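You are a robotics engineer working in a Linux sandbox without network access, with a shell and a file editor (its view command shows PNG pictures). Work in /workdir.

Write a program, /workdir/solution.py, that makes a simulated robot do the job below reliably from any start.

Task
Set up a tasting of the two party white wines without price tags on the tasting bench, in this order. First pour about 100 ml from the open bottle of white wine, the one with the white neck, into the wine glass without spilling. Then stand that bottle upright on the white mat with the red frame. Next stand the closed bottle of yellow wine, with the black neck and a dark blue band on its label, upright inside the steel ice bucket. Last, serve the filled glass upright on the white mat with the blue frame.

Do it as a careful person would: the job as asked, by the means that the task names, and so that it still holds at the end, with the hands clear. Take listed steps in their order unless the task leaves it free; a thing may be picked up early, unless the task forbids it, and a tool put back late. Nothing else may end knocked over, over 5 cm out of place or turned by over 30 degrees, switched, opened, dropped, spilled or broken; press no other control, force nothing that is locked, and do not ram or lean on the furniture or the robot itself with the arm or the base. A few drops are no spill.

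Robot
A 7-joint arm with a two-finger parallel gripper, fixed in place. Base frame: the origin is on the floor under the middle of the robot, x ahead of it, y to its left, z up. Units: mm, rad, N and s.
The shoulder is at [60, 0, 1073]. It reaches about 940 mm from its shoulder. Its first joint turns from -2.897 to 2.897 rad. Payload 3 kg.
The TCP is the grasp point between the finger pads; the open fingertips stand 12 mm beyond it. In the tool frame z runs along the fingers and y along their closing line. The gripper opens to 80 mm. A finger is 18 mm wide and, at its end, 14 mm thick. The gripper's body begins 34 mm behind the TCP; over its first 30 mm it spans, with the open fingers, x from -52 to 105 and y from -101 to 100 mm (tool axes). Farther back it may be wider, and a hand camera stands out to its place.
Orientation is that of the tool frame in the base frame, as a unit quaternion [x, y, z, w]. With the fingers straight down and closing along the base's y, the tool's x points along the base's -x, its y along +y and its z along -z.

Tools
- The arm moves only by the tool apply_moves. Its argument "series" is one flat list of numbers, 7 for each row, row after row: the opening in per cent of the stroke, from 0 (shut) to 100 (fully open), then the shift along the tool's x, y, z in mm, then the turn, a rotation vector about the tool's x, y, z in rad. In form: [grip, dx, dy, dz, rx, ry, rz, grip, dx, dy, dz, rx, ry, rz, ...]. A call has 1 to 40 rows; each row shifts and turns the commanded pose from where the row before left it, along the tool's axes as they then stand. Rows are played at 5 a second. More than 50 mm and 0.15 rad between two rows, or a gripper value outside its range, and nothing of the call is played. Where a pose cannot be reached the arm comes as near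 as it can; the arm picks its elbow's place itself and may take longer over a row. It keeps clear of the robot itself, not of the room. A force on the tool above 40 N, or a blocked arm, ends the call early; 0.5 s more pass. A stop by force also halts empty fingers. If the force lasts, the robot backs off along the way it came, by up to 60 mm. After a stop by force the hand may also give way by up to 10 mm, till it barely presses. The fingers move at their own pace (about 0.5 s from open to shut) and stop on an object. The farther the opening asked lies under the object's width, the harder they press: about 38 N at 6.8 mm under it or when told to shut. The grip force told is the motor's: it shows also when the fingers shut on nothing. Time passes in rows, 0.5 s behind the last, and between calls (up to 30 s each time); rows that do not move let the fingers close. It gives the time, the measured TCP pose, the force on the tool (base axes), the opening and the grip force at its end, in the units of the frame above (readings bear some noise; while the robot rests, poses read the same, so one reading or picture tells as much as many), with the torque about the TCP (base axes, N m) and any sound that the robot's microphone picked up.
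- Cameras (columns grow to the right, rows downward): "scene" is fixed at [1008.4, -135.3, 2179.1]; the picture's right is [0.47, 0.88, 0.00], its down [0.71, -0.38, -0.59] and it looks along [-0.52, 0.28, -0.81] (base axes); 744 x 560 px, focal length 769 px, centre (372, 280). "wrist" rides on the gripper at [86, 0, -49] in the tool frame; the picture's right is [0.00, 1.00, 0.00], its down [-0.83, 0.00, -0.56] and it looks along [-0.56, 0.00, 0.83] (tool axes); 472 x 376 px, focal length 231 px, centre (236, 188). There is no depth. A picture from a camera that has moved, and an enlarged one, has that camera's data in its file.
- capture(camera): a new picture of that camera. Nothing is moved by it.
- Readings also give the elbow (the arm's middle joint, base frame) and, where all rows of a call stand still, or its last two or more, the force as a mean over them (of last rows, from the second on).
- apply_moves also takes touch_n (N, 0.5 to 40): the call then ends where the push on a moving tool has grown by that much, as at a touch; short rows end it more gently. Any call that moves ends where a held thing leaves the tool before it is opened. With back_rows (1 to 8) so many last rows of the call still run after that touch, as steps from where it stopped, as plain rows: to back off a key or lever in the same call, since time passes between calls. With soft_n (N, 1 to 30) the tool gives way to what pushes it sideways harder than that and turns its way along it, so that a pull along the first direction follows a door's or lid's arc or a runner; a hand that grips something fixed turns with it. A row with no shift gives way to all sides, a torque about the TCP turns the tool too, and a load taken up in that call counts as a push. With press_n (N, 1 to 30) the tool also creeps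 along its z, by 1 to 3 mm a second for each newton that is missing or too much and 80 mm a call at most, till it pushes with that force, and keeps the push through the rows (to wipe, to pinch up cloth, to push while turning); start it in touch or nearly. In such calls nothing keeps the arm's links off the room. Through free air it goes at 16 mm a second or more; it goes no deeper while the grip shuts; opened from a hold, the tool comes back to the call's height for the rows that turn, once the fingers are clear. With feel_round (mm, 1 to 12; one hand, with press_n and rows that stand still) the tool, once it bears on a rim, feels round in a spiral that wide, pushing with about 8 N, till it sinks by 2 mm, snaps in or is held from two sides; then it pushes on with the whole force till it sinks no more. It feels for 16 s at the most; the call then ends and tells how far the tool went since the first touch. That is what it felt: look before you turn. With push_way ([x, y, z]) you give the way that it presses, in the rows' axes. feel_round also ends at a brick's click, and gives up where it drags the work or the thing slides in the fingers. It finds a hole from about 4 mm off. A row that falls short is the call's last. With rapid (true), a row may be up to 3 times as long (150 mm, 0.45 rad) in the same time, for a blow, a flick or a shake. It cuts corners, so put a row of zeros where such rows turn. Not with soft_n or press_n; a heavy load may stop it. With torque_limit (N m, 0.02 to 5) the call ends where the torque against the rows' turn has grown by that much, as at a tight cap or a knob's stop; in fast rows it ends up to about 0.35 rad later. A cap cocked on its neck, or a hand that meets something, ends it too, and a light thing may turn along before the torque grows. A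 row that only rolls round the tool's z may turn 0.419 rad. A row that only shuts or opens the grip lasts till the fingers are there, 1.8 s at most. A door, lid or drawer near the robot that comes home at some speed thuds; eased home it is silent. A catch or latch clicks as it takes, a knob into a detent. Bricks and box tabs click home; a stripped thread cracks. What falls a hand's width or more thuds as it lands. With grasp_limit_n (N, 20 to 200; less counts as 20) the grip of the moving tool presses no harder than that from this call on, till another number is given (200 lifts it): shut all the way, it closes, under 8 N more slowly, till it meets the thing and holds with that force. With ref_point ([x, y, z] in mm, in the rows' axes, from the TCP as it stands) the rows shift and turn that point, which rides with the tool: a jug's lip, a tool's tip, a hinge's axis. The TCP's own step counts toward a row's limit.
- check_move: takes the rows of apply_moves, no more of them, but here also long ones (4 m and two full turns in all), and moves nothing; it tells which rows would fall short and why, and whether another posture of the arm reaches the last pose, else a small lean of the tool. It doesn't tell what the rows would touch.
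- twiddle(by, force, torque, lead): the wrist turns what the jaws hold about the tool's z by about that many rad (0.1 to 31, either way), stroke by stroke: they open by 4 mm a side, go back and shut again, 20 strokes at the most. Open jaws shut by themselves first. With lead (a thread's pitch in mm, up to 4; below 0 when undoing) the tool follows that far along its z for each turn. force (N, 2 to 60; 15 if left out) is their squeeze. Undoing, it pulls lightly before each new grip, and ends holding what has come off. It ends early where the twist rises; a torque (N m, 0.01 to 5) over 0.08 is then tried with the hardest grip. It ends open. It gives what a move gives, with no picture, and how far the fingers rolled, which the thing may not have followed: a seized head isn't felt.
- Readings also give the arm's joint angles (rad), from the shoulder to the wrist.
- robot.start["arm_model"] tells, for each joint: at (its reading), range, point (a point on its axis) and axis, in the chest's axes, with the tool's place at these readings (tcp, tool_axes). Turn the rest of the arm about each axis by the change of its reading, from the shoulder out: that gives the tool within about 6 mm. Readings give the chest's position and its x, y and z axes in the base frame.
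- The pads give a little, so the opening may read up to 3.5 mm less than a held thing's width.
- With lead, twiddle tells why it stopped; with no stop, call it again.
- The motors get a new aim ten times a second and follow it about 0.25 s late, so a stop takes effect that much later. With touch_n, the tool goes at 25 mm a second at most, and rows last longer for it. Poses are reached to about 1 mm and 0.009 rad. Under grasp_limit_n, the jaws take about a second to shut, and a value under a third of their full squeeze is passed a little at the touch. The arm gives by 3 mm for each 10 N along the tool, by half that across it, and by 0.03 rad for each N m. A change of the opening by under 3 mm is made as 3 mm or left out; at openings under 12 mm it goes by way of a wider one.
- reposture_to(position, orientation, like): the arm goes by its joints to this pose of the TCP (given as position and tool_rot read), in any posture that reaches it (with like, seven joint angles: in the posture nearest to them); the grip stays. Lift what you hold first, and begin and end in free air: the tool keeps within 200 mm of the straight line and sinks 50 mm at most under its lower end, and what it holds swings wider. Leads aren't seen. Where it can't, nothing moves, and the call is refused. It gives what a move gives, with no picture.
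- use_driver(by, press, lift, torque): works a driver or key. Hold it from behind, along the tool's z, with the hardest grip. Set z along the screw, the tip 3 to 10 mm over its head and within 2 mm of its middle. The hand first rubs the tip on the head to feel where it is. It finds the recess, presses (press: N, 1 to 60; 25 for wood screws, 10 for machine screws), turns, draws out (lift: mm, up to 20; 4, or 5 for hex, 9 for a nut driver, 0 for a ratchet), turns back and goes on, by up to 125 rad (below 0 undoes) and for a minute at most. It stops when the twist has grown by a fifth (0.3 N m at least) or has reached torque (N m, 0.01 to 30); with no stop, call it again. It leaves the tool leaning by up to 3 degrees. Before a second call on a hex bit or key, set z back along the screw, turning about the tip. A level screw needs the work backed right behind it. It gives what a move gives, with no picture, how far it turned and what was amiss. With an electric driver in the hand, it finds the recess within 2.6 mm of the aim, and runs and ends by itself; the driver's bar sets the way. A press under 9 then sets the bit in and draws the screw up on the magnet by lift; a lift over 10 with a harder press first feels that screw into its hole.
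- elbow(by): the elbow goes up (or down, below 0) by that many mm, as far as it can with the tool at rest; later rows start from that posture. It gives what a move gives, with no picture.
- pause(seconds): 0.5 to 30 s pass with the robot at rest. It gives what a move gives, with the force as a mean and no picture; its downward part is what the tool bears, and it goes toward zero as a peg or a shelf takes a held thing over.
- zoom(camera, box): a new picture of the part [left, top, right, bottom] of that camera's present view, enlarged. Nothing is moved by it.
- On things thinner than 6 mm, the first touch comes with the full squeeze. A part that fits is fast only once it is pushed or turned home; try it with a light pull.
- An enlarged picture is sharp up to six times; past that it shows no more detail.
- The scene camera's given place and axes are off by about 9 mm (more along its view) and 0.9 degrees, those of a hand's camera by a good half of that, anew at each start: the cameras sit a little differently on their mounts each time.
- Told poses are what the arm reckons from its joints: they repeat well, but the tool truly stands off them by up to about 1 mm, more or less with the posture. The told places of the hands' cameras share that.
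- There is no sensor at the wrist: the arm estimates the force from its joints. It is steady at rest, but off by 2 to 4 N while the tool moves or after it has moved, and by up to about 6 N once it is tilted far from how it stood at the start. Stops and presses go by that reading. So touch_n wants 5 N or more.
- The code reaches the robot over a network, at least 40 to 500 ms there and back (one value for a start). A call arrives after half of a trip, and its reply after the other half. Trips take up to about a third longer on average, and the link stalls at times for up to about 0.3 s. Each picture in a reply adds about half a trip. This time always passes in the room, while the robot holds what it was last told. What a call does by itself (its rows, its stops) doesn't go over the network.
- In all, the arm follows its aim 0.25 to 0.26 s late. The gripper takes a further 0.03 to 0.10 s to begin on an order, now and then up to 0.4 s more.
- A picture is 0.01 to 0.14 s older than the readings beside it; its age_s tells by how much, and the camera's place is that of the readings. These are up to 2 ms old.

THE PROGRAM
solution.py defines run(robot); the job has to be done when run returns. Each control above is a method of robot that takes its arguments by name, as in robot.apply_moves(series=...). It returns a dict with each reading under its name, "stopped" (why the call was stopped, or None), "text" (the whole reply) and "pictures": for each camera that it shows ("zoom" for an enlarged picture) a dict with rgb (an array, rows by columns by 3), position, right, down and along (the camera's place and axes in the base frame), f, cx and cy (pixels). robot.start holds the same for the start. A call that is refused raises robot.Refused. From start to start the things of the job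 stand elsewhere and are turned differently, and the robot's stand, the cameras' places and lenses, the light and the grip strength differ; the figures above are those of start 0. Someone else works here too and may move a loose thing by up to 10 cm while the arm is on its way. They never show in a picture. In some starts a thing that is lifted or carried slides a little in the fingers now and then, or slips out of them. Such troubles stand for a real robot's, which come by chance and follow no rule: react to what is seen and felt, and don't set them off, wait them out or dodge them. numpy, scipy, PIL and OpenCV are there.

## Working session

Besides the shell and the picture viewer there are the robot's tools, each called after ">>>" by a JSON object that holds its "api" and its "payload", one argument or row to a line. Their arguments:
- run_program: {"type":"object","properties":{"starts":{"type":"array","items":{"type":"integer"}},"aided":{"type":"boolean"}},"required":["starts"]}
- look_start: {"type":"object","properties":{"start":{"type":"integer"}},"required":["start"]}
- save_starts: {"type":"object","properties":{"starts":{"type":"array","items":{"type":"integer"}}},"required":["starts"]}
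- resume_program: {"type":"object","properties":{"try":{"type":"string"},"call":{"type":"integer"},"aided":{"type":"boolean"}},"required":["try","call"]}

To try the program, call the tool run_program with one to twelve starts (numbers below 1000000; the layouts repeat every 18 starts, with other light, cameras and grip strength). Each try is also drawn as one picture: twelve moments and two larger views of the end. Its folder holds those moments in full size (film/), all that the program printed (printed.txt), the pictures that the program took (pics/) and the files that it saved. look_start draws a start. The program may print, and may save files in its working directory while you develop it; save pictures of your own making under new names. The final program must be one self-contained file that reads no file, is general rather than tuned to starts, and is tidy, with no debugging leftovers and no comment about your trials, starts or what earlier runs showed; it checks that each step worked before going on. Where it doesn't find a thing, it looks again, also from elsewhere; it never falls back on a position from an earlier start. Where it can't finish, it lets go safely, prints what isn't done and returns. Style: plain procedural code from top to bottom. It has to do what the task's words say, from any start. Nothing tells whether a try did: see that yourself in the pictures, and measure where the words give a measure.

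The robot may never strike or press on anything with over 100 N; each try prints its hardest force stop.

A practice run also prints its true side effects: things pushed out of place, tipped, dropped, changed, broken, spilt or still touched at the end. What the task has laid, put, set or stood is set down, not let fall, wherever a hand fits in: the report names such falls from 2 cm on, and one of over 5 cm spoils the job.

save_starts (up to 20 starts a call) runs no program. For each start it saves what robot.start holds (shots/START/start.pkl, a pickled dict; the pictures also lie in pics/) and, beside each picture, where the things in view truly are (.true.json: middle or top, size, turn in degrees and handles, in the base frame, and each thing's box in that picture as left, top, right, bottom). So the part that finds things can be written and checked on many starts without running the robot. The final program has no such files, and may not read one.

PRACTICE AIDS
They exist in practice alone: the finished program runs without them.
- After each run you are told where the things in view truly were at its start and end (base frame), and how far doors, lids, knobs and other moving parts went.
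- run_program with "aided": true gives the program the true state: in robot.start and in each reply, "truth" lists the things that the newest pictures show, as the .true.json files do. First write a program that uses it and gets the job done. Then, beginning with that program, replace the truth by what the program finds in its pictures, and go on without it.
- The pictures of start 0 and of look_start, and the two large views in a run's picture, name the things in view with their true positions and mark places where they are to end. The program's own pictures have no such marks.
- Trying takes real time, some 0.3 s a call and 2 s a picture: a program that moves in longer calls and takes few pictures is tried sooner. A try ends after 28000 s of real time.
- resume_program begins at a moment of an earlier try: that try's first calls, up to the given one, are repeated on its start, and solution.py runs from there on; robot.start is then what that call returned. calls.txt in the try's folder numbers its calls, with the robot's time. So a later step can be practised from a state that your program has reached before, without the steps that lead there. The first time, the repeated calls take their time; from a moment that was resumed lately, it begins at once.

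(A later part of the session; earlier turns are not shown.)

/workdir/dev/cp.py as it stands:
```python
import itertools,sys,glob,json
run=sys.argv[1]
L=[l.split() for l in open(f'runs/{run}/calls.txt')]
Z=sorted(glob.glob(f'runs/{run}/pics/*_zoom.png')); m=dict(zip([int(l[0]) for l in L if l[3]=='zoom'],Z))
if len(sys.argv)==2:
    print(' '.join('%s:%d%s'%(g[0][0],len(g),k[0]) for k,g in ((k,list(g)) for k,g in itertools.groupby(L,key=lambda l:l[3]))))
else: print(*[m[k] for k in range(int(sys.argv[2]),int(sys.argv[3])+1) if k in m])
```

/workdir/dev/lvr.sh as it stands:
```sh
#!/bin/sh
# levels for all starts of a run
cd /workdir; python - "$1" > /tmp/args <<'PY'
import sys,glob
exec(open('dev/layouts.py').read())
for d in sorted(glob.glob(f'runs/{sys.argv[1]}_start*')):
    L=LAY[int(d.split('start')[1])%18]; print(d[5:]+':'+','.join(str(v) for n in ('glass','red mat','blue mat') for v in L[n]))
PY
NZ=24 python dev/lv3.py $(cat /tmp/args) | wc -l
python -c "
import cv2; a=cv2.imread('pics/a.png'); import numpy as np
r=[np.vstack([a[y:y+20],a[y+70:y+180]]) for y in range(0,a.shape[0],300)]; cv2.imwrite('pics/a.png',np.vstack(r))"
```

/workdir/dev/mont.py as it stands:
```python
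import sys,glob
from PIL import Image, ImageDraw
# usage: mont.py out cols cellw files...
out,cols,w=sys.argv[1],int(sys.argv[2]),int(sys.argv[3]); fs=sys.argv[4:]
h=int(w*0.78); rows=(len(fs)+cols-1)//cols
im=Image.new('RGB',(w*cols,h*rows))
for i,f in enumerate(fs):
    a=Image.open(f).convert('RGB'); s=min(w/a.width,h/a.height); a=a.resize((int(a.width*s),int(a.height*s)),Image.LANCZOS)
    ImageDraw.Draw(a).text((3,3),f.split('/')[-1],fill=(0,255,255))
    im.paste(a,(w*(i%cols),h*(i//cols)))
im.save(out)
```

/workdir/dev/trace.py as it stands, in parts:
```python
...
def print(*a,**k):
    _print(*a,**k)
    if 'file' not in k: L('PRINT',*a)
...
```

View /workdir/pics/a.png

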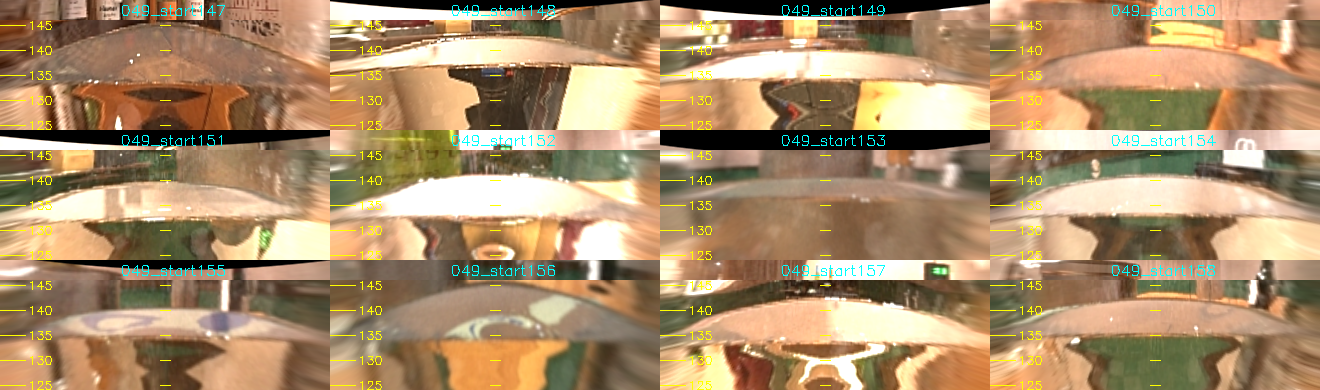

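```bash
cd /workdir && python dev/mont.py pics/a.png 4 340 $(for k in 113 154 195 236; do python dev/cp.py 049_start157 $k $k; done); sed -n '54,63p;109,123p;150,160p;191,200p' runs/049_start157/calls.txt | awk '{printf "%s:%s%s ",$1,$2,substr($4,1,1)}'
```

```text
54:60.5a 55:63.7a 56:65.3a 57:67.9a 58:70.3a 59:71.5a 60:74.3a 61:76.4a 62:80.4a 63:82.5r 109:133.2a 110:136.4a 111:138.0a 112:140.7a 113:140.9z 114:142.2a 115:143.7p 116:150.5a 117:152.1p 118:153.5a 119:156.1a 120:158.1a 121:160.9a 122:163.0a 123:167.8a 150:201.1a 151:204.3a 152:205.9a 153:208.1a 154:208.4z 155:209.7a 156:211.2p 157:219.8a 158:221.5p 159:222.9a 160:225.5a 191:269.5a 192:272.6a 193:274.2a 194:276.4a 195:276.7z 196:277.9a 197:279.5p 198:285.4a 199:287.0p 200:288.5a 
```

View /workdir/pics/a.png

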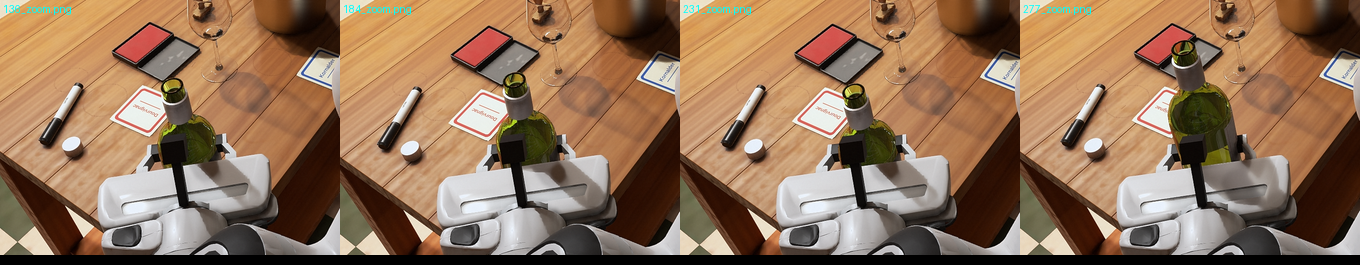

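```bash
cd /workdir && python dev/cp.py 049_start156 | cut -c250-1100
```

```text
140:1a 141:5z 146:1a 147:5z 152:1a 153:1p 154:6a 160:2r 162:2z 164:1r 165:2z 167:1r 168:2z 170:1r 171:2z 173:1r 174:2z 176:1r 177:2z 179:1r 180:2z 182:1r 183:2a 185:8z 193:1a 194:10z 204:4a 208:1z 209:1a 210:4z 214:1a 215:18z 233:1a 234:8z 242:1a 243:1z 244:1a 245:4p 249:1z 250:1a 251:4p 255:1z 256:1a 257:4p 261:1z 262:1a 263:4p 267:1z 268:1a 269:5p 274:1z 275:1a 276:4p 280:1z 281:1a 282:4p 286:1z 287:1a 288:1p 289:1z 290:1p 291:1z 292:1p 293:1z 294:1p 295:1z 296:1a 297:1p 298:1z 299:1p 300:1z 301:1p 302:1z 303:1p 304:1z 305:1p 306:1z 307:1a 308:1p 309:1z 310:2a 312:18z 330:1a 331:15z 346:1a 347:10z 357:1a 358:1p 359:6a 365:2r 367:4z 371:1r 372:2a 374:5z 379:1a 380:4z 384:9a 393:2r 395:2z 397:1r 398:2z 400:1r 401:2z 403:1r 404:2z 406:2r 408:1a 409:5z 414:1a 415:4z 419:4a 423:1z 424:1a 425:3z 428:1a 429:3z 432:1a 433:4z 437:1a 438:1p 439:1a
```

```bash
cd /workdir && python dev/cp.py 049_start156 | cut -c1-260; python dev/mont.py pics/a.png 7 200 $(python dev/cp.py 049_start156 215 228)
```

```text
1:2c 3:6z 9:1r 10:1c 11:2z 13:2r 15:1c 16:2z 18:2r 20:1c 21:11z 32:1r 33:2a 35:8z 43:1a 44:10z 54:4a 58:1z 59:1a 60:1p 61:1a 62:1p 63:1a 64:1p 65:6a 71:2r 73:2z 75:1r 76:2a 78:8z 86:1a 87:10z 97:4a 101:1z 102:1a 103:4z 107:1a 108:12z 120:2a 122:18z 140:1a 141:
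```

View /workdir/pics/a.png

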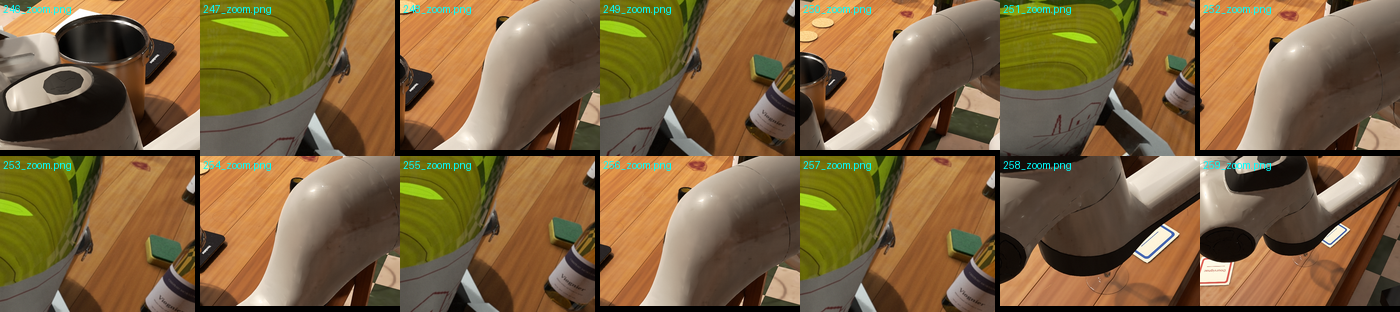

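>>> {"api": "run_program", "payload": {
  "starts": [159,160,161,162,163,164,165,166,167,168,169,170]
}}

```text
start 159: the program ran to its end; ended at 304 s after 286 calls; force stops 0; side effects: none; picture: runs/050_start159/film.png
truly, at the start (base frame, mm): white wine bottle middle [154.0, 560.0, 1076.0], turned 0.0 degrees; wine glass middle [252.0, 477.0, 1032.0], turned -3.0 degrees; beer mat middle [308.0, 607.0, 931.0], turned -40.0 degrees; white wine bottle middle [442.0, 179.0, 1078.0], turned -40.0 degrees; beer mat middle [320.0, 336.0, 931.0], turned 145.0 degrees
truly, at the end (base frame, mm): white wine bottle middle [311.0, 604.0, 1078.0], turned -21.0 degrees; wine glass middle [318.0, 335.0, 1034.0], turned -33.0 degrees; beer mat middle [308.0, 607.0, 931.0], turned -40.0 degrees; white wine bottle middle [630.0, 387.0, 1082.0], turned 7.0 degrees; beer mat middle [320.0, 336.0, 931.0], turned 145.0 degrees
truly, parts that move: ice bucket handle turns from 93 (shut) to -93 (open) degrees: 93 at the start, 93 to 93 on the way, 93 at the end; kitchen scale tare button slides from 0 (shut) to 2 (open) mm: -0 at the start, -0 to -0 on the way, -0 at the end
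Done: about 99 ml poured, both bottles and the glass in their places.

start 160: the program ran to its end; ended at 312 s after 342 calls; force stops 0; side effects: none; picture: runs/050_start160/film.png
truly, at the start (base frame, mm): white wine bottle middle [112.0, 608.0, 1076.0], turned -93.0 degrees; wine glass middle [246.0, 512.0, 1032.0], turned -35.0 degrees; beer mat middle [250.0, 720.0, 931.0], turned -30.0 degrees; white wine bottle middle [494.0, 242.0, 1078.0], turned 116.0 degrees; beer mat middle [356.0, 296.0, 931.0], turned 33.0 degrees
truly, at the end (base frame, mm): white wine bottle middle [249.0, 719.0, 1078.0], turned -96.0 degrees; wine glass middle [357.0, 297.0, 1034.0], turned -97.0 degrees; beer mat middle [250.0, 720.0, 931.0], turned -30.0 degrees; white wine bottle middle [604.0, 404.0, 1082.0], turned 131.0 degrees; beer mat middle [356.0, 296.0, 931.0], turned 33.0 degrees
truly, parts that move: ice bucket handle turns from 93 (shut) to -93 (open) degrees: 93 at the start, 93 to 93 on the way, 93 at the end; kitchen scale tare button slides from 0 (shut) to 2 (open) mm: -0 at the start, -0 to -0 on the way, -0 at the end
Done: about 97 ml poured, both bottles and the glass in their places.

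start 161: the program ran to its end; ended at 417 s after 358 calls; force stops 0; side effects: none; picture: runs/050_start161/film.png
truly, at the start (base frame, mm): white wine bottle middle [176.0, 715.0, 1076.0], turned -177.0 degrees; wine glass middle [147.0, 533.0, 1032.0], turned -51.0 degrees; beer mat middle [299.0, 670.0, 931.0], turned -43.0 degrees; white wine bottle middle [339.0, 218.0, 1078.0], turned -96.0 degrees; beer mat middle [215.0, 393.0, 931.0], turned -89.0 degrees; ice bucket handle middle [537.0, 416.0, 1097.0], turned to 93.0 degrees (shut 93.0, open -93.0); ice bucket middle [491.0, 372.0, 1025.0], turned 135.0 degrees
truly, at the end (base frame, mm): white wine bottle middle [297.0, 670.0, 1078.0], turned 167.0 degrees; wine glass middle [216.0, 394.0, 1034.0], turned -77.0 degrees; beer mat middle [299.0, 670.0, 931.0], turned -43.0 degrees; white wine bottle middle [494.0, 370.0, 1082.0], turned -78.0 degrees; beer mat middle [215.0, 393.0, 931.0], turned -89.0 degrees
truly, parts that move: ice bucket handle turns from 93 (shut) to -93 (open) degrees: 93 at the start, 93 to 93 on the way, 93 at the end; kitchen scale tare button slides from 0 (shut) to 2 (open) mm: -0 at the start, -0 to -0 on the way, -0 at the end
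Done: about 99 ml poured, both bottles and the glass in their places.

start 162: the program ran to its end; ended at 439 s after 309 calls; force stops 0; side effects: none; picture: runs/050_start162/film.png
truly, at the start (base frame, mm): white wine bottle middle [187.0, 559.0, 1076.0], turned 136.0 degrees; wine glass middle [385.0, 479.0, 1032.0], turned -102.0 degrees; beer mat middle [295.0, 374.0, 931.0], turned 57.0 degrees; white wine bottle middle [576.0, 80.0, 1078.0], turned -79.0 degrees; ice bucket top [646.0, 308.0, 934.0], turned 132.0 degrees; beer mat middle [426.0, 245.0, 931.0], turned -83.0 degrees; ice bucket handle middle [694.0, 350.0, 1097.0], turned to 93.0 degrees (shut 93.0, open -93.0)
truly, at the end (base frame, mm): white wine bottle middle [295.0, 373.0, 1078.0], turned 91.0 degrees; wine glass middle [426.0, 243.0, 1034.0], turned -97.0 degrees; beer mat middle [295.0, 374.0, 931.0], turned 57.0 degrees; white wine bottle middle [645.0, 308.0, 1082.0], turned -38.0 degrees; beer mat middle [426.0, 245.0, 931.0], turned -83.0 degrees
truly, parts that move: ice bucket handle turns from 93 (shut) to -93 (open) degrees: 93 at the start, 93 to 93 on the way, 93 at the end; kitchen scale tare button slides from 0 (shut) to 2 (open) mm: -0 at the start, -0 to -0 on the way, -0 at the end
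Done: about 97 ml poured, both bottles and the glass in their places.

start 163: the program ran to its end; ended at 325 s after 260 calls; force stops 0; side effects: none; picture: runs/050_start163/film.png
truly, at the start (base frame, mm): white wine bottle middle [84.0, 521.0, 1076.0], turned 136.0 degrees; wine glass middle [329.0, 356.0, 1032.0], turned -169.0 degrees; beer mat middle [327.0, 602.0, 931.0], turned 15.0 degrees; white wine bottle middle [617.0, 62.0, 1078.0], turned -71.0 degrees; ice bucket top [615.0, 334.0, 934.0], turned 126.0 degrees; beer mat middle [467.0, 448.0, 931.0], turned 146.0 degrees
truly, at the end (base frame, mm): white wine bottle middle [325.0, 604.0, 1078.0], turned 137.0 degrees; wine glass middle [466.0, 447.0, 1034.0], turned -129.0 degrees; beer mat middle [327.0, 602.0, 931.0], turned 15.0 degrees; white wine bottle middle [617.0, 333.0, 1082.0], turned -38.0 degrees; beer mat middle [467.0, 448.0, 931.0], turned 146.0 degrees; ice bucket handle middle [667.0, 370.0, 1097.0], turned to 93.0 degrees (shut 93.0, open -93.0)
truly, parts that move: ice bucket handle turns from 93 (shut) to -93 (open) degrees: 93 at the start, 93 to 93 on the way, 93 at the end; kitchen scale tare button slides from 0 (shut) to 2 (open) mm: -0 at the start, -0 to -0 on the way, -0 at the end
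Done: about 104 ml poured, both bottles and the glass in their places.

start 164: the program ran to its end; ended at 460 s after 356 calls; force stops 0; side effects: none; picture: runs/050_start164/film.png
truly, at the start (base frame, mm): white wine bottle middle [132.0, 622.0, 1076.0], turned -115.0 degrees; wine glass middle [277.0, 600.0, 1032.0], turned -26.0 degrees; beer mat middle [350.0, 735.0, 931.0], turned 43.0 degrees; white wine bottle middle [451.0, 191.0, 1078.0], turned -165.0 degrees; beer mat middle [287.0, 335.0, 931.0], turned 127.0 degrees; ice bucket handle middle [577.0, 350.0, 1097.0], turned to 93.0 degrees (shut 93.0, open -93.0)
truly, at the end (base frame, mm): white wine bottle middle [353.0, 737.0, 1078.0], turned -122.0 degrees; wine glass middle [287.0, 336.0, 1034.0], turned -85.0 degrees; beer mat middle [350.0, 735.0, 931.0], turned 43.0 degrees; white wine bottle middle [524.0, 389.0, 1082.0], turned -137.0 degrees; beer mat middle [287.0, 335.0, 931.0], turned 127.0 degrees
truly, parts that move: ice bucket handle turns from 93 (shut) to -93 (open) degrees: 93 at the start, 93 to 93 on the way, 93 at the end; kitchen scale tare button slides from 0 (shut) to 2 (open) mm: -0 at the start, -0 to -0 on the way, -0 at the end
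Done: about 97 ml poured, both bottles and the glass in their places.

start 165: the program ran to its end; ended at 429 s after 291 calls; force stops 0; side effects: none; picture: runs/050_start165/film.png
truly, at the start (base frame, mm): white wine bottle middle [134.0, 476.0, 1076.0], turned -7.0 degrees; wine glass middle [257.0, 339.0, 1032.0], turned 30.0 degrees; beer mat middle [241.0, 535.0, 931.0], turned 20.0 degrees; white wine bottle middle [566.0, -1.0, 1078.0], turned 155.0 degrees; ice bucket top [641.0, 222.0, 934.0], turned 135.0 degrees; beer mat middle [374.0, 435.0, 931.0], turned 35.0 degrees
truly, at the end (base frame, mm): white wine bottle middle [238.0, 528.0, 1078.0], turned -4.0 degrees; wine glass middle [376.0, 436.0, 1034.0], turned -16.0 degrees; beer mat middle [241.0, 535.0, 931.0], turned 20.0 degrees; white wine bottle middle [648.0, 218.0, 1082.0], turned 176.0 degrees; beer mat middle [374.0, 435.0, 931.0], turned 35.0 degrees
truly, parts that move: ice bucket handle turns from 93 (shut) to -93 (open) degrees: 93 at the start, 93 to 93 on the way, 93 at the end; kitchen scale tare button slides from 0 (shut) to 2 (open) mm: -0 at the start, -0 to -0 on the way, -0 at the end
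Done: about 99 ml poured, both bottles and the glass in their places.

start 166: the program ran to its end; ended at 330 s after 315 calls; force stops 0; side effects: none; picture: runs/050_start166/film.png
truly, at the start (base frame, mm): white wine bottle middle [142.0, 448.0, 1076.0], turned 47.0 degrees; wine glass middle [398.0, 375.0, 1032.0], turned 23.0 degrees; beer mat middle [193.0, 547.0, 931.0], turned -81.0 degrees; white wine bottle middle [399.0, 173.0, 1078.0], turned -30.0 degrees; ice bucket top [568.0, 243.0, 934.0], turned 135.0 degrees; beer mat middle [219.0, 354.0, 931.0], turned -134.0 degrees; ice bucket handle middle [614.0, 287.0, 1097.0], turned to 93.0 degrees (shut 93.0, open -93.0); ice bucket middle [568.0, 243.0, 1025.0], turned 135.0 degrees
truly, at the end (base frame, mm): white wine bottle middle [191.0, 547.0, 1078.0], turned 66.0 degrees; wine glass middle [219.0, 353.0, 1034.0], turned 4.0 degrees; beer mat middle [193.0, 547.0, 931.0], turned -81.0 degrees; white wine bottle middle [567.0, 244.0, 1082.0], turned -8.0 degrees; beer mat middle [219.0, 354.0, 931.0], turned -134.0 degrees
truly, parts that move: ice bucket handle turns from 93 (shut) to -93 (open) degrees: 93 at the start, 93 to 93 on the way, 93 at the end; kitchen scale tare button slides from 0 (shut) to 2 (open) mm: -0 at the start, -0 to -0 on the way, -0 at the end
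Done: about 97 ml poured, both bottles and the glass in their places.

start 167: the program ran to its end; ended at 385 s after 265 calls; force stops 0; side effects: none; picture: runs/050_start167/film.png
truly, at the start (base frame, mm): white wine bottle middle [227.0, 592.0, 1076.0], turned -12.0 degrees; wine glass middle [383.0, 553.0, 1032.0], turned -136.0 degrees; beer mat middle [403.0, 711.0, 931.0], turned 125.0 degrees; white wine bottle middle [538.0, 197.0, 1078.0], turned -134.0 degrees; ice bucket top [648.0, 393.0, 934.0], turned 135.0 degrees; beer mat middle [443.0, 443.0, 931.0], turned -5.0 degrees
truly, at the end (base frame, mm): white wine bottle middle [406.0, 709.0, 1078.0], turned -39.0 degrees; wine glass middle [449.0, 440.0, 1034.0], turned -162.0 degrees; beer mat middle [403.0, 711.0, 931.0], turned 125.0 degrees; white wine bottle middle [647.0, 390.0, 1082.0], turned -98.0 degrees; beer mat middle [443.0, 443.0, 931.0], turned -5.0 degrees
truly, parts that move: ice bucket handle turns from 93 (shut) to -93 (open) degrees: 93 at the start, 93 to 93 on the way, 93 at the end; kitchen scale tare button slides from 0 (shut) to 2 (open) mm: -0 at the start, -0 to -0 on the way, -0 at the end
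Done: about 97 ml poured, both bottles and the glass in their places.

start 168: the program ran to its end; ended at 356 s after 332 calls; force stops 0; side effects: none; picture: runs/050_start168/film.png
truly, at the start (base frame, mm): white wine bottle middle [180.0, 520.0, 1076.0], turned -53.0 degrees; wine glass middle [334.0, 404.0, 1032.0], turned -117.0 degrees; beer mat middle [257.0, 689.0, 931.0], turned -43.0 degrees; white wine bottle middle [500.0, 228.0, 1078.0], turned -124.0 degrees; ice bucket top [649.0, 395.0, 934.0], turned 135.0 degrees; beer mat middle [414.0, 470.0, 931.0], turned -137.0 degrees
truly, at the end (base frame, mm): white wine bottle middle [258.0, 690.0, 1078.0], turned -14.0 degrees; wine glass middle [414.0, 471.0, 1034.0], turned -98.0 degrees; beer mat middle [257.0, 689.0, 931.0], turned -43.0 degrees; white wine bottle middle [649.0, 394.0, 1082.0], turned -90.0 degrees; beer mat middle [414.0, 470.0, 931.0], turned -137.0 degrees
truly, parts that move: ice bucket handle turns from 93 (shut) to -93 (open) degrees: 93 at the start, 93 to 93 on the way, 93 at the end; kitchen scale tare button slides from 0 (shut) to 2 (open) mm: -0 at the start, -0 to -0 on the way, -0 at the end
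Setback: the open bottle slid in the fingers.
Done: about 97 ml poured, both bottles and the glass in their places.

start 169: the program ran to its end; ended at 331 s after 297 calls; force stops 0; side effects: none; picture: runs/050_start169/film.png
truly, at the start (base frame, mm): white wine bottle middle [73.0, 573.0, 1076.0], turned 7.0 degrees; wine glass middle [425.0, 435.0, 1032.0], turned 47.0 degrees; beer mat middle [214.0, 643.0, 931.0], turned 18.0 degrees; white wine bottle middle [397.0, 167.0, 1078.0], turned 141.0 degrees; beer mat middle [315.0, 390.0, 931.0], turned -63.0 degrees; ice bucket handle middle [578.0, 375.0, 1097.0], turned to 93.0 degrees (shut 93.0, open -93.0)
truly, at the end (base frame, mm): white wine bottle middle [215.0, 645.0, 1078.0], turned 17.0 degrees; wine glass middle [314.0, 389.0, 1034.0], turned 31.0 degrees; beer mat middle [214.0, 643.0, 931.0], turned 18.0 degrees; white wine bottle middle [533.0, 329.0, 1082.0], turned -173.0 degrees; beer mat middle [315.0, 390.0, 931.0], turned -64.0 degrees
truly, parts that move: ice bucket handle turns from 93 (shut) to -93 (open) degrees: 93 at the start, 93 to 93 on the way, 93 at the end; kitchen scale tare button slides from 0 (shut) to 2 (open) mm: -0 at the start, -0 to -0 on the way, -0 at the end
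Done: about 102 ml poured, both bottles and the glass in their places.

start 170: the program ran to its end; ended at 418 s after 335 calls; force stops 0; side effects: none; picture: runs/050_start170/film.png
truly, at the start (base frame, mm): white wine bottle middle [47.0, 518.0, 1076.0], turned 153.0 degrees; wine glass middle [143.0, 595.0, 1032.0], turned 122.0 degrees; beer mat middle [274.0, 682.0, 931.0], turned -87.0 degrees; white wine bottle middle [308.0, 233.0, 1078.0], turned 131.0 degrees; ice bucket top [501.0, 362.0, 934.0], turned 135.0 degrees; beer mat middle [199.0, 375.0, 931.0], turned -48.0 degrees
truly, at the end (base frame, mm): white wine bottle middle [270.0, 678.0, 1078.0], turned 124.0 degrees; wine glass middle [198.0, 375.0, 1034.0], turned 78.0 degrees; beer mat middle [274.0, 682.0, 931.0], turned -87.0 degrees; white wine bottle middle [506.0, 359.0, 1082.0], turned 158.0 degrees; beer mat middle [199.0, 375.0, 931.0], turned -48.0 degrees
truly, parts that move: ice bucket handle turns from 93 (shut) to -93 (open) degrees: 93 at the start, 93 to 93 on the way, 93 at the end; kitchen scale tare button slides from 0 (shut) to 2 (open) mm: -0 at the start, -0 to -0 on the way, -0 at the end
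Done: about 95 ml poured, both bottles and the glass in their places.
```

```bash
cd /workdir; dev/lvr.sh 050
```

```text
12
```

View /workdir/pics/a.png

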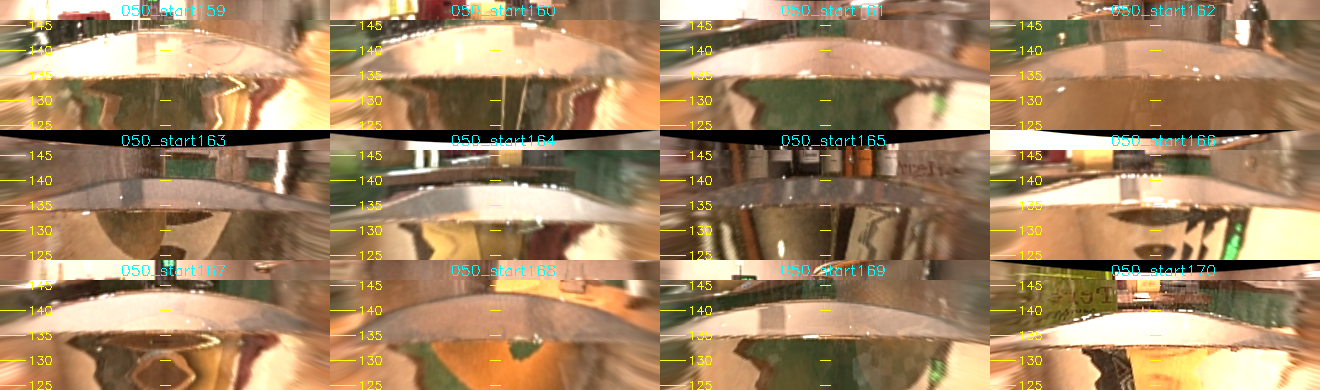

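```bash
cd /workdir && python - <<'EOF'
import cv2,glob,numpy as np
ims=[]
for d in sorted(glob.glob('runs/049_*')+glob.glob('runs/050_*')):
    a=cv2.imread(d+'/film.png')[600:1000,708:1212]; a=cv2.resize(a,(300,238),interpolation=cv2.INTER_AREA); cv2.putText(a,d[-3:],(3,14),0,.5,(255,255,0)); ims.append(a)
cv2.imwrite('pics/a.png',np.vstack([np.hstack(ims[i:i+6]) for i in range(0,24,6)]))
print([ (s,s%18) for s in (20411,53328,77779,104732,231117,318004,450009,512346,678901,733333,850014,999983)])
EOF
```

```text
[(20411, 17), (53328, 12), (77779, 1), (104732, 8), (231117, 15), (318004, 16), (450009, 9), (512346, 12), (678901, 13), (733333, 13), (850014, 0), (999983, 11)]
```

View /workdir/pics/a.png

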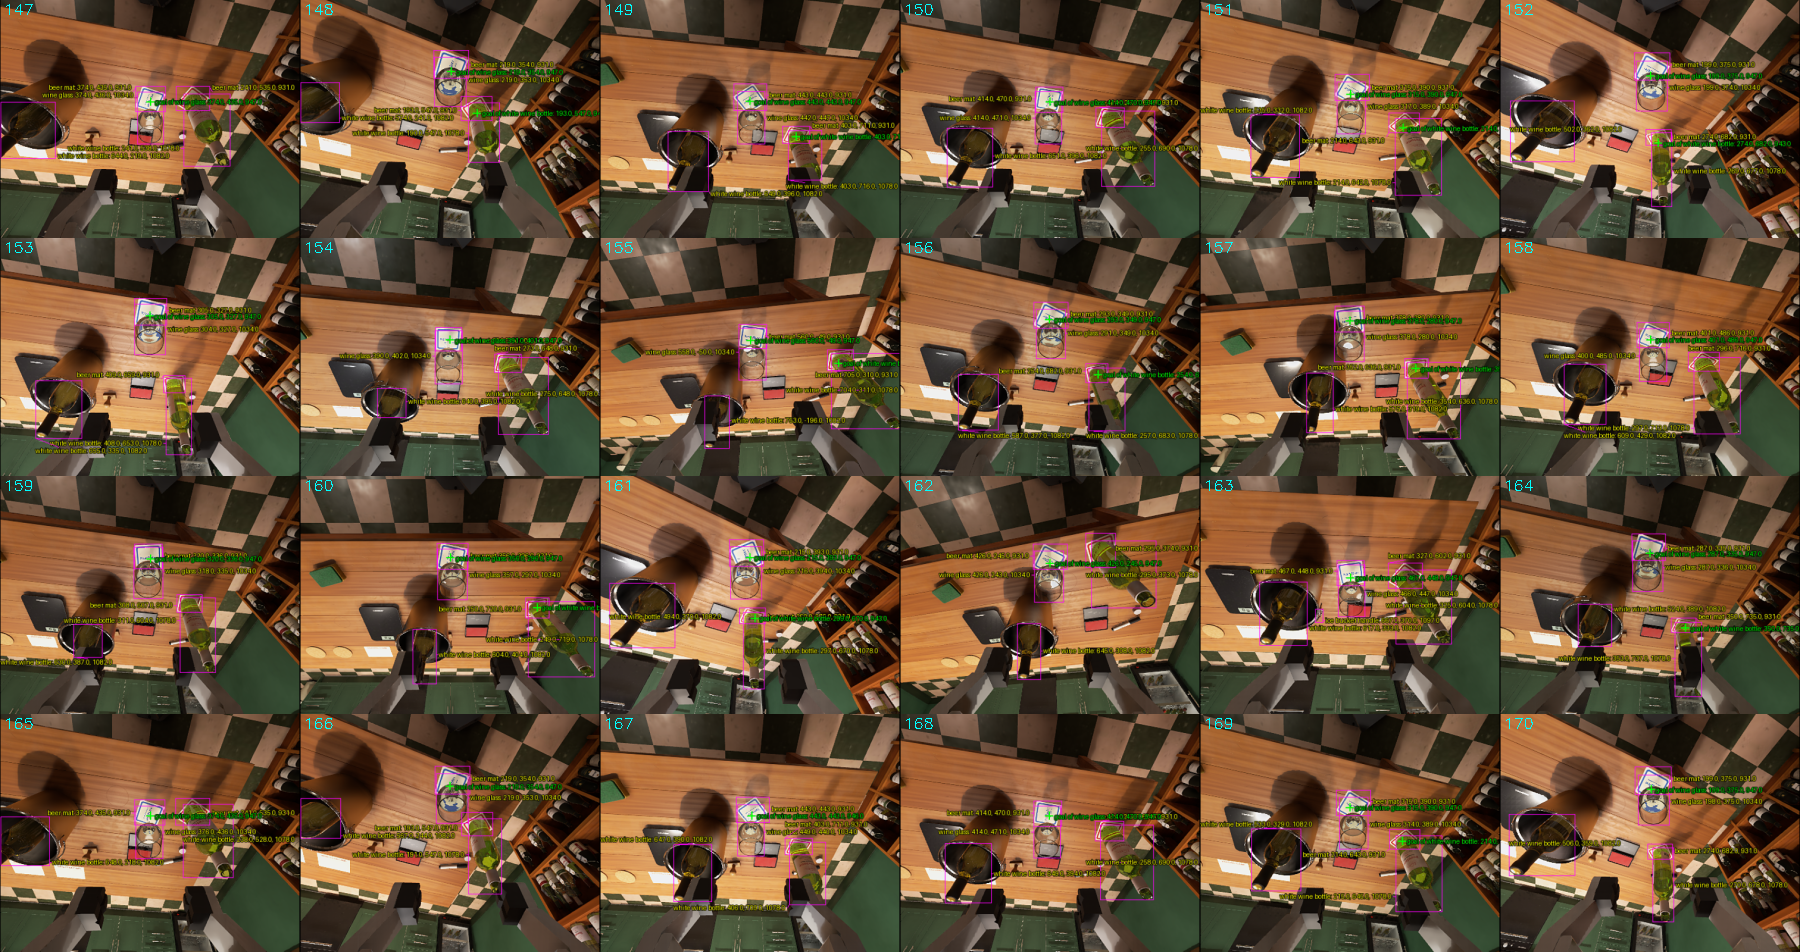

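>>> {"api": "run_program", "payload": {
  "starts": [20411,53328,77779,104732,231117,318004,450009,512336,678901,733327,850014,999983]
}}

```text
start 20411: the program ran to its end; ended at 352 s after 339 calls; force stops 0; side effects: none; picture: runs/051_start20411/film.png
truly, at the start (base frame, mm): white wine bottle middle [176.0, 715.0, 1076.0], turned -177.0 degrees; wine glass middle [147.0, 533.0, 1032.0], turned -51.0 degrees; beer mat middle [299.0, 670.0, 931.0], turned -43.0 degrees; white wine bottle middle [339.0, 218.0, 1078.0], turned -96.0 degrees; ice bucket top [491.0, 372.0, 934.0], turned 135.0 degrees; beer mat middle [215.0, 393.0, 931.0], turned -89.0 degrees
truly, at the end (base frame, mm): white wine bottle middle [297.0, 667.0, 1078.0], turned 166.0 degrees; wine glass middle [213.0, 392.0, 1034.0], turned -78.0 degrees; beer mat middle [299.0, 670.0, 931.0], turned -43.0 degrees; white wine bottle middle [492.0, 369.0, 1082.0], turned -70.0 degrees; beer mat middle [215.0, 393.0, 931.0], turned -89.0 degrees
truly, parts that move: ice bucket handle turns from 93 (shut) to -93 (open) degrees: 93 at the start, 93 to 93 on the way, 93 at the end; kitchen scale tare button slides from 0 (shut) to 2 (open) mm: -0 at the start, -0 to -0 on the way, -0 at the end
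Done: about 99 ml poured, both bottles and the glass in their places.

start 53328: the program ran to its end; ended at 380 s after 286 calls; force stops 0; side effects: none; picture: runs/051_start53328/film.png
truly, at the start (base frame, mm): white wine bottle middle [124.0, 539.0, 1076.0], turned -63.0 degrees; wine glass middle [223.0, 440.0, 1032.0], turned 14.0 degrees; beer mat middle [254.0, 682.0, 931.0], turned 73.0 degrees; white wine bottle middle [507.0, 103.0, 1078.0], turned -147.0 degrees; beer mat middle [293.0, 349.0, 931.0], turned -59.0 degrees; ice bucket handle middle [635.0, 334.0, 1097.0], turned to 93.0 degrees (shut 93.0, open -93.0)
truly, at the end (base frame, mm): white wine bottle middle [254.0, 681.0, 1078.0], turned -51.0 degrees; wine glass middle [293.0, 348.0, 1034.0], turned -6.0 degrees; beer mat middle [254.0, 682.0, 931.0], turned 73.0 degrees; white wine bottle middle [590.0, 374.0, 1082.0], turned -107.0 degrees; beer mat middle [293.0, 349.0, 931.0], turned -59.0 degrees
truly, parts that move: ice bucket handle turns from 93 (shut) to -93 (open) degrees: 93 at the start, 93 to 93 on the way, 93 at the end; kitchen scale tare button slides from 0 (shut) to 2 (open) mm: -0 at the start, -0 to -0 on the way, -0 at the end
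Done: about 102 ml poured, both bottles and the glass in their places.

start 77779: the program ran to its end; ended at 315 s after 294 calls; force stops 0; side effects: none; picture: runs/051_start77779/film.png
truly, at the start (base frame, mm): white wine bottle middle [84.0, 521.0, 1076.0], turned 136.0 degrees; wine glass middle [329.0, 356.0, 1032.0], turned -169.0 degrees; beer mat middle [327.0, 602.0, 931.0], turned 15.0 degrees; white wine bottle middle [617.0, 62.0, 1078.0], turned -71.0 degrees; beer mat middle [467.0, 448.0, 931.0], turned 146.0 degrees
truly, at the end (base frame, mm): white wine bottle middle [324.0, 601.0, 1078.0], turned 144.0 degrees; wine glass middle [468.0, 447.0, 1034.0], turned -130.0 degrees; beer mat middle [327.0, 602.0, 931.0], turned 15.0 degrees; white wine bottle middle [619.0, 331.0, 1082.0], turned -31.0 degrees; beer mat middle [467.0, 448.0, 931.0], turned 146.0 degrees; ice bucket handle middle [667.0, 370.0, 1097.0], turned to 93.0 degrees (shut 93.0, open -93.0)
truly, parts that move: ice bucket handle turns from 93 (shut) to -93 (open) degrees: 93 at the start, 93 to 93 on the way, 93 at the end; kitchen scale tare button slides from 0 (shut) to 2 (open) mm: -0 at the start, -0 to -0 on the way, -0 at the end
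Done: about 99 ml poured, both bottles and the glass in their places.

start 104732: the program ran to its end; ended at 373 s after 335 calls; force stops 0; side effects: none; picture: runs/051_start104732/film.png
truly, at the start (base frame, mm): white wine bottle middle [47.0, 518.0, 1076.0], turned 153.0 degrees; wine glass middle [143.0, 595.0, 1032.0], turned 122.0 degrees; beer mat middle [274.0, 682.0, 931.0], turned -87.0 degrees; white wine bottle middle [308.0, 233.0, 1078.0], turned 131.0 degrees; ice bucket top [501.0, 362.0, 934.0], turned 135.0 degrees; beer mat middle [199.0, 375.0, 931.0], turned -48.0 degrees
truly, at the end (base frame, mm): white wine bottle middle [269.0, 680.0, 1078.0], turned 124.0 degrees; wine glass middle [198.0, 375.0, 1034.0], turned 79.0 degrees; beer mat middle [274.0, 682.0, 931.0], turned -87.0 degrees; white wine bottle middle [503.0, 362.0, 1082.0], turned 157.0 degrees; beer mat middle [199.0, 375.0, 931.0], turned -48.0 degrees
truly, parts that move: ice bucket handle turns from 93 (shut) to -93 (open) degrees: 93 at the start, 93 to 93 on the way, 93 at the end; kitchen scale tare button slides from 0 (shut) to 2 (open) mm: -0 at the start, -0 to -0 on the way, -0 at the end
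Done: about 97 ml poured, both bottles and the glass in their places.

start 231117: the program ran to its end; ended at 416 s after 307 calls; force stops 0; side effects: none; picture: runs/051_start231117/film.png
truly, at the start (base frame, mm): white wine bottle middle [154.0, 560.0, 1076.0], turned 0.0 degrees; wine glass middle [252.0, 477.0, 1032.0], turned -3.0 degrees; beer mat middle [308.0, 607.0, 931.0], turned -40.0 degrees; white wine bottle middle [442.0, 179.0, 1078.0], turned -40.0 degrees; ice bucket top [630.0, 390.0, 934.0], turned 45.0 degrees; beer mat middle [320.0, 336.0, 931.0], turned 145.0 degrees
truly, at the end (base frame, mm): white wine bottle middle [307.0, 607.0, 1078.0], turned -21.0 degrees; wine glass middle [320.0, 336.0, 1034.0], turned -33.0 degrees; beer mat middle [308.0, 607.0, 931.0], turned -40.0 degrees; white wine bottle middle [631.0, 386.0, 1082.0], turned 7.0 degrees; beer mat middle [320.0, 336.0, 931.0], turned 145.0 degrees
truly, parts that move: ice bucket handle turns from 93 (shut) to -93 (open) degrees: 93 at the start, 93 to 93 on the way, 93 at the end; kitchen scale tare button slides from 0 (shut) to 2 (open) mm: -0 at the start, -0 to -0 on the way, -0 at the end
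Setback: the bucket is not where it was.
Done: about 104 ml poured, both bottles and the glass in their places.

start 318004: the program ran to its end; ended at 369 s after 308 calls; force stops 0; side effects: none; picture: runs/051_start318004/film.png
truly, at the start (base frame, mm): white wine bottle middle [112.0, 608.0, 1076.0], turned -93.0 degrees; wine glass middle [246.0, 512.0, 1032.0], turned -35.0 degrees; beer mat middle [250.0, 720.0, 931.0], turned -30.0 degrees; white wine bottle middle [494.0, 242.0, 1078.0], turned 116.0 degrees; beer mat middle [356.0, 296.0, 931.0], turned 33.0 degrees
truly, at the end (base frame, mm): white wine bottle middle [249.0, 722.0, 1078.0], turned -96.0 degrees; wine glass middle [358.0, 295.0, 1034.0], turned -97.0 degrees; beer mat middle [250.0, 720.0, 931.0], turned -30.0 degrees; white wine bottle middle [611.0, 401.0, 1082.0], turned 131.0 degrees; beer mat middle [356.0, 296.0, 931.0], turned 33.0 degrees
truly, parts that move: ice bucket handle turns from 93 (shut) to -93 (open) degrees: 93 at the start, 93 to 93 on the way, 93 at the end
Done: about 102 ml poured, both bottles and the glass in their places.

start 450009: the program ran to its end; ended at 286 s after 295 calls; force stops 0; side effects: none; picture: runs/051_start450009/film.png
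truly, at the start (base frame, mm): white wine bottle middle [216.0, 532.0, 1076.0], turned 96.0 degrees; wine glass middle [329.0, 459.0, 1032.0], turned 145.0 degrees; beer mat middle [409.0, 659.0, 931.0], turned 154.0 degrees; white wine bottle middle [495.0, 197.0, 1078.0], turned -74.0 degrees; ice bucket top [659.0, 334.0, 934.0], turned 135.0 degrees; beer mat middle [305.0, 327.0, 931.0], turned 131.0 degrees
truly, at the end (base frame, mm): white wine bottle middle [409.0, 661.0, 1078.0], turned 71.0 degrees; wine glass middle [305.0, 329.0, 1034.0], turned 126.0 degrees; beer mat middle [409.0, 659.0, 931.0], turned 154.0 degrees; white wine bottle middle [660.0, 332.0, 1082.0], turned -40.0 degrees; beer mat middle [305.0, 327.0, 931.0], turned 131.0 degrees
truly, parts that move: ice bucket handle turns from 93 (shut) to -93 (open) degrees: 93 at the start, 93 to 93 on the way, 93 at the end; kitchen scale tare button slides from 0 (shut) to 2 (open) mm: -0 at the start, -0 to -0 on the way, -0 at the end
Done: about 97 ml poured, both bottles and the glass in their places.

start 512336: the program ran to its end; ended at 566 s after 404 calls; force stops 0; side effects: none; picture: runs/051_start512336/film.png
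truly, at the start (base frame, mm): white wine bottle middle [132.0, 622.0, 1076.0], turned -115.0 degrees; wine glass middle [277.0, 600.0, 1032.0], turned -26.0 degrees; beer mat middle [350.0, 735.0, 931.0], turned 43.0 degrees; white wine bottle middle [451.0, 191.0, 1078.0], turned -165.0 degrees; beer mat middle [287.0, 335.0, 931.0], turned 127.0 degrees
truly, at the end (base frame, mm): white wine bottle middle [349.0, 740.0, 1078.0], turned -130.0 degrees; wine glass middle [286.0, 335.0, 1034.0], turned -85.0 degrees; beer mat middle [350.0, 735.0, 931.0], turned 43.0 degrees; white wine bottle middle [521.0, 389.0, 1082.0], turned -136.0 degrees; beer mat middle [287.0, 335.0, 931.0], turned 127.0 degrees; ice bucket handle middle [577.0, 350.0, 1097.0], turned to 93.0 degrees (shut 93.0, open -93.0)
truly, parts that move: ice bucket handle turns from 93 (shut) to -93 (open) degrees: 93 at the start, 93 to 93 on the way, 93 at the end; kitchen scale tare button slides from 0 (shut) to 2 (open) mm: -0 at the start, -0 to -0 on the way, -0 at the end
Setback: the open bottle slid in the fingers.
Done: about 99 ml poured, both bottles and the glass in their places.

start 678901: the program ran to its end; ended at 332 s after 313 calls; force stops 0; side effects: none; picture: runs/051_start678901/film.png
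truly, at the start (base frame, mm): white wine bottle middle [81.0, 571.0, 1076.0], turned 25.0 degrees; wine glass middle [426.0, 493.0, 1032.0], turned -75.0 degrees; beer mat middle [352.0, 636.0, 931.0], turned 51.0 degrees; white wine bottle middle [607.0, 91.0, 1078.0], turned -8.0 degrees; beer mat middle [378.0, 280.0, 931.0], turned -41.0 degrees
truly, at the end (base frame, mm): white wine bottle middle [354.0, 635.0, 1078.0], turned 18.0 degrees; wine glass middle [374.0, 281.0, 1034.0], turned -148.0 degrees; beer mat middle [352.0, 636.0, 931.0], turned 51.0 degrees; white wine bottle middle [569.0, 319.0, 1082.0], turned -8.0 degrees; beer mat middle [378.0, 280.0, 931.0], turned -41.0 degrees
truly, parts that move: ice bucket handle turns from 93 (shut) to -93 (open) degrees: 93 at the start, 93 to 93 on the way, 93 at the end; kitchen scale tare button slides from 0 (shut) to 2 (open) mm: -0 at the start, -0 to -0 on the way, -0 at the end
Done: about 97 ml poured, both bottles and the glass in their places.

start 733327: the program ran to its end; ended at 320 s after 303 calls; force stops 0; side effects: none; picture: runs/051_start733327/film.png
truly, at the start (base frame, mm): white wine bottle middle [73.0, 573.0, 1076.0], turned 7.0 degrees; wine glass middle [425.0, 435.0, 1032.0], turned 47.0 degrees; beer mat middle [214.0, 643.0, 931.0], turned 17.0 degrees; white wine bottle middle [397.0, 167.0, 1078.0], turned 140.0 degrees; beer mat middle [315.0, 390.0, 931.0], turned -64.0 degrees; ice bucket handle middle [578.0, 375.0, 1097.0], turned to 93.0 degrees (shut 93.0, open -93.0); ice bucket middle [532.0, 330.0, 1025.0], turned 135.0 degrees
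truly, at the end (base frame, mm): white wine bottle middle [211.0, 644.0, 1078.0], turned 17.0 degrees; wine glass middle [315.0, 390.0, 1034.0], turned 25.0 degrees; beer mat middle [214.0, 643.0, 931.0], turned 17.0 degrees; white wine bottle middle [531.0, 331.0, 1082.0], turned -173.0 degrees; beer mat middle [315.0, 390.0, 931.0], turned -63.0 degrees
truly, parts that move: ice bucket handle turns from 93 (shut) to -93 (open) degrees: 93 at the start, 93 to 93 on the way, 93 at the end; kitchen scale tare button slides from 0 (shut) to 2 (open) mm: -0 at the start, -0 to -0 on the way, -0 at the end
Done: about 99 ml poured, both bottles and the glass in their places.

start 850014: the program ran to its end; ended at 381 s after 315 calls; force stops 0; side effects: none; picture: runs/051_start850014/film.png
truly, at the start (base frame, mm): white wine bottle middle [187.0, 559.0, 1076.0], turned 136.0 degrees; wine glass middle [385.0, 479.0, 1032.0], turned -102.0 degrees; beer mat middle [295.0, 374.0, 931.0], turned 57.0 degrees; white wine bottle middle [576.0, 80.0, 1078.0], turned -79.0 degrees; ice bucket top [646.0, 308.0, 934.0], turned 132.0 degrees; beer mat middle [426.0, 245.0, 931.0], turned -83.0 degrees
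truly, at the end (base frame, mm): white wine bottle middle [294.0, 376.0, 1078.0], turned 103.0 degrees; wine glass middle [428.0, 246.0, 1034.0], turned -94.0 degrees; beer mat middle [295.0, 374.0, 931.0], turned 57.0 degrees; white wine bottle middle [649.0, 308.0, 1082.0], turned -38.0 degrees; beer mat middle [426.0, 245.0, 931.0], turned -83.0 degrees
truly, parts that move: ice bucket handle turns from 93 (shut) to -93 (open) degrees: 93 at the start, 93 to 93 on the way, 93 at the end
Done: about 95 ml poured, both bottles and the glass in their places.

start 999983: the program ran to its end; ended at 313 s after 287 calls; force stops 0; side effects: none; picture: runs/051_start999983/film.png
truly, at the start (base frame, mm): white wine bottle middle [604.0, 240.0, 1076.0], turned 114.0 degrees; wine glass middle [508.0, 131.0, 1032.0], turned 169.0 degrees; beer mat middle [705.0, 310.0, 931.0], turned -85.0 degrees; white wine bottle middle [496.0, -295.0, 1078.0], turned -14.0 degrees; ice bucket top [754.0, -192.0, 934.0], turned 75.0 degrees; beer mat middle [560.0, -49.0, 931.0], turned 75.0 degrees
truly, at the end (base frame, mm): white wine bottle middle [707.0, 310.0, 1078.0], turned 146.0 degrees; wine glass middle [562.0, -48.0, 1034.0], turned 169.0 degrees; beer mat middle [705.0, 310.0, 931.0], turned -85.0 degrees; white wine bottle middle [756.0, -192.0, 1082.0], turned 19.0 degrees; beer mat middle [560.0, -49.0, 931.0], turned 75.0 degrees
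truly, parts that move: ice bucket handle turns from 93 (shut) to -93 (open) degrees: 93 at the start, 93 to 93 on the way, 93 at the end
Done: about 97 ml poured, both bottles and the glass in their places.
```

```bash
cd /workdir; dev/lvr.sh 051; ls -d runs/051_* | tr '\n' ' '; cat runs/049_*/printed.txt runs/05[01]_*/printed.txt | grep Setback | sort | uniq -c; grep -l Setback runs/049_*/printed.txt runs/05[01]_*/printed.txt | cut -d/ -f2; cmp solution.py dev/final_v4.py && cmp solution.py runs/051_start999983/solution.py && echo same; grep -nE 'open\(|import|print\(|truth|pickle' solution.py
```

```text
12
runs/051_start104732 runs/051_start20411 runs/051_start231117 runs/051_start318004 runs/051_start450009 runs/051_start512336 runs/051_start53328 runs/051_start678901 runs/051_start733327 runs/051_start77779 runs/051_start850014 runs/051_start999983       1 Setback: the bucket is not where it was.
      1 Setback: the closed bottle is not where it was.
      1 Setback: the closed bottle slipped out of the fingers.
      7 Setback: the open bottle slid in the fingers.
      1 Setback: the open bottle slipped out of the fingers.
049_start148
049_start156
049_start157
050_start168
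051_start231117
051_start512336
same
5:from types import SimpleNamespace
7:import cv2
8:import numpy as np
9:from scipy.ndimage import gaussian_filter1d
10:from scipy.optimize import least_squares
11:from scipy.spatial.transform import Rotation
1046:    print(f"Setback: the {load.name} slid in the fingers.")
1278:            print(f"Setback: {trouble}.")
1293:            print(f"Stopped, as {trouble}. Not done: " + "; ".join(what for what, *_ in STEPS[done:]) + ".")
1295:    print(f"Done: about {job.poured:.0f} ml poured, both bottles and the glass in their places.")
```

View /workdir/pics/a.png

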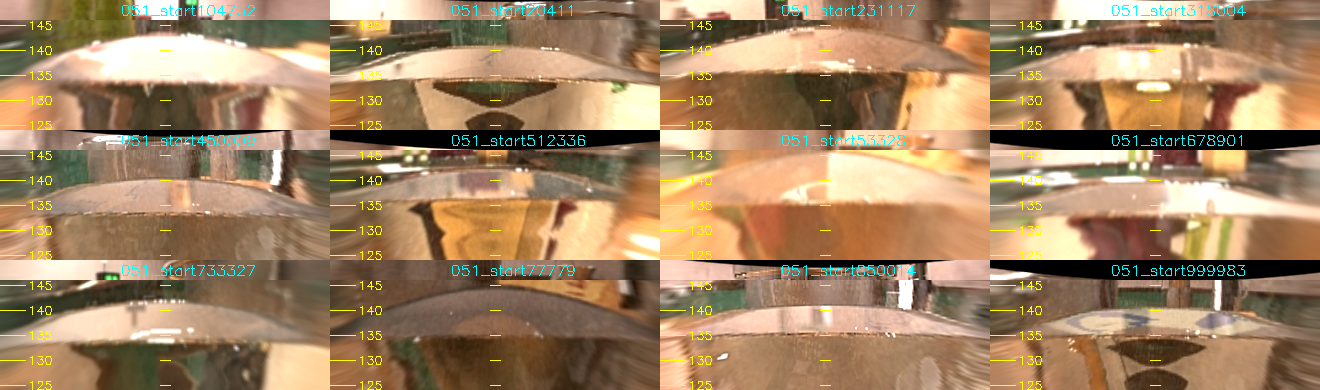

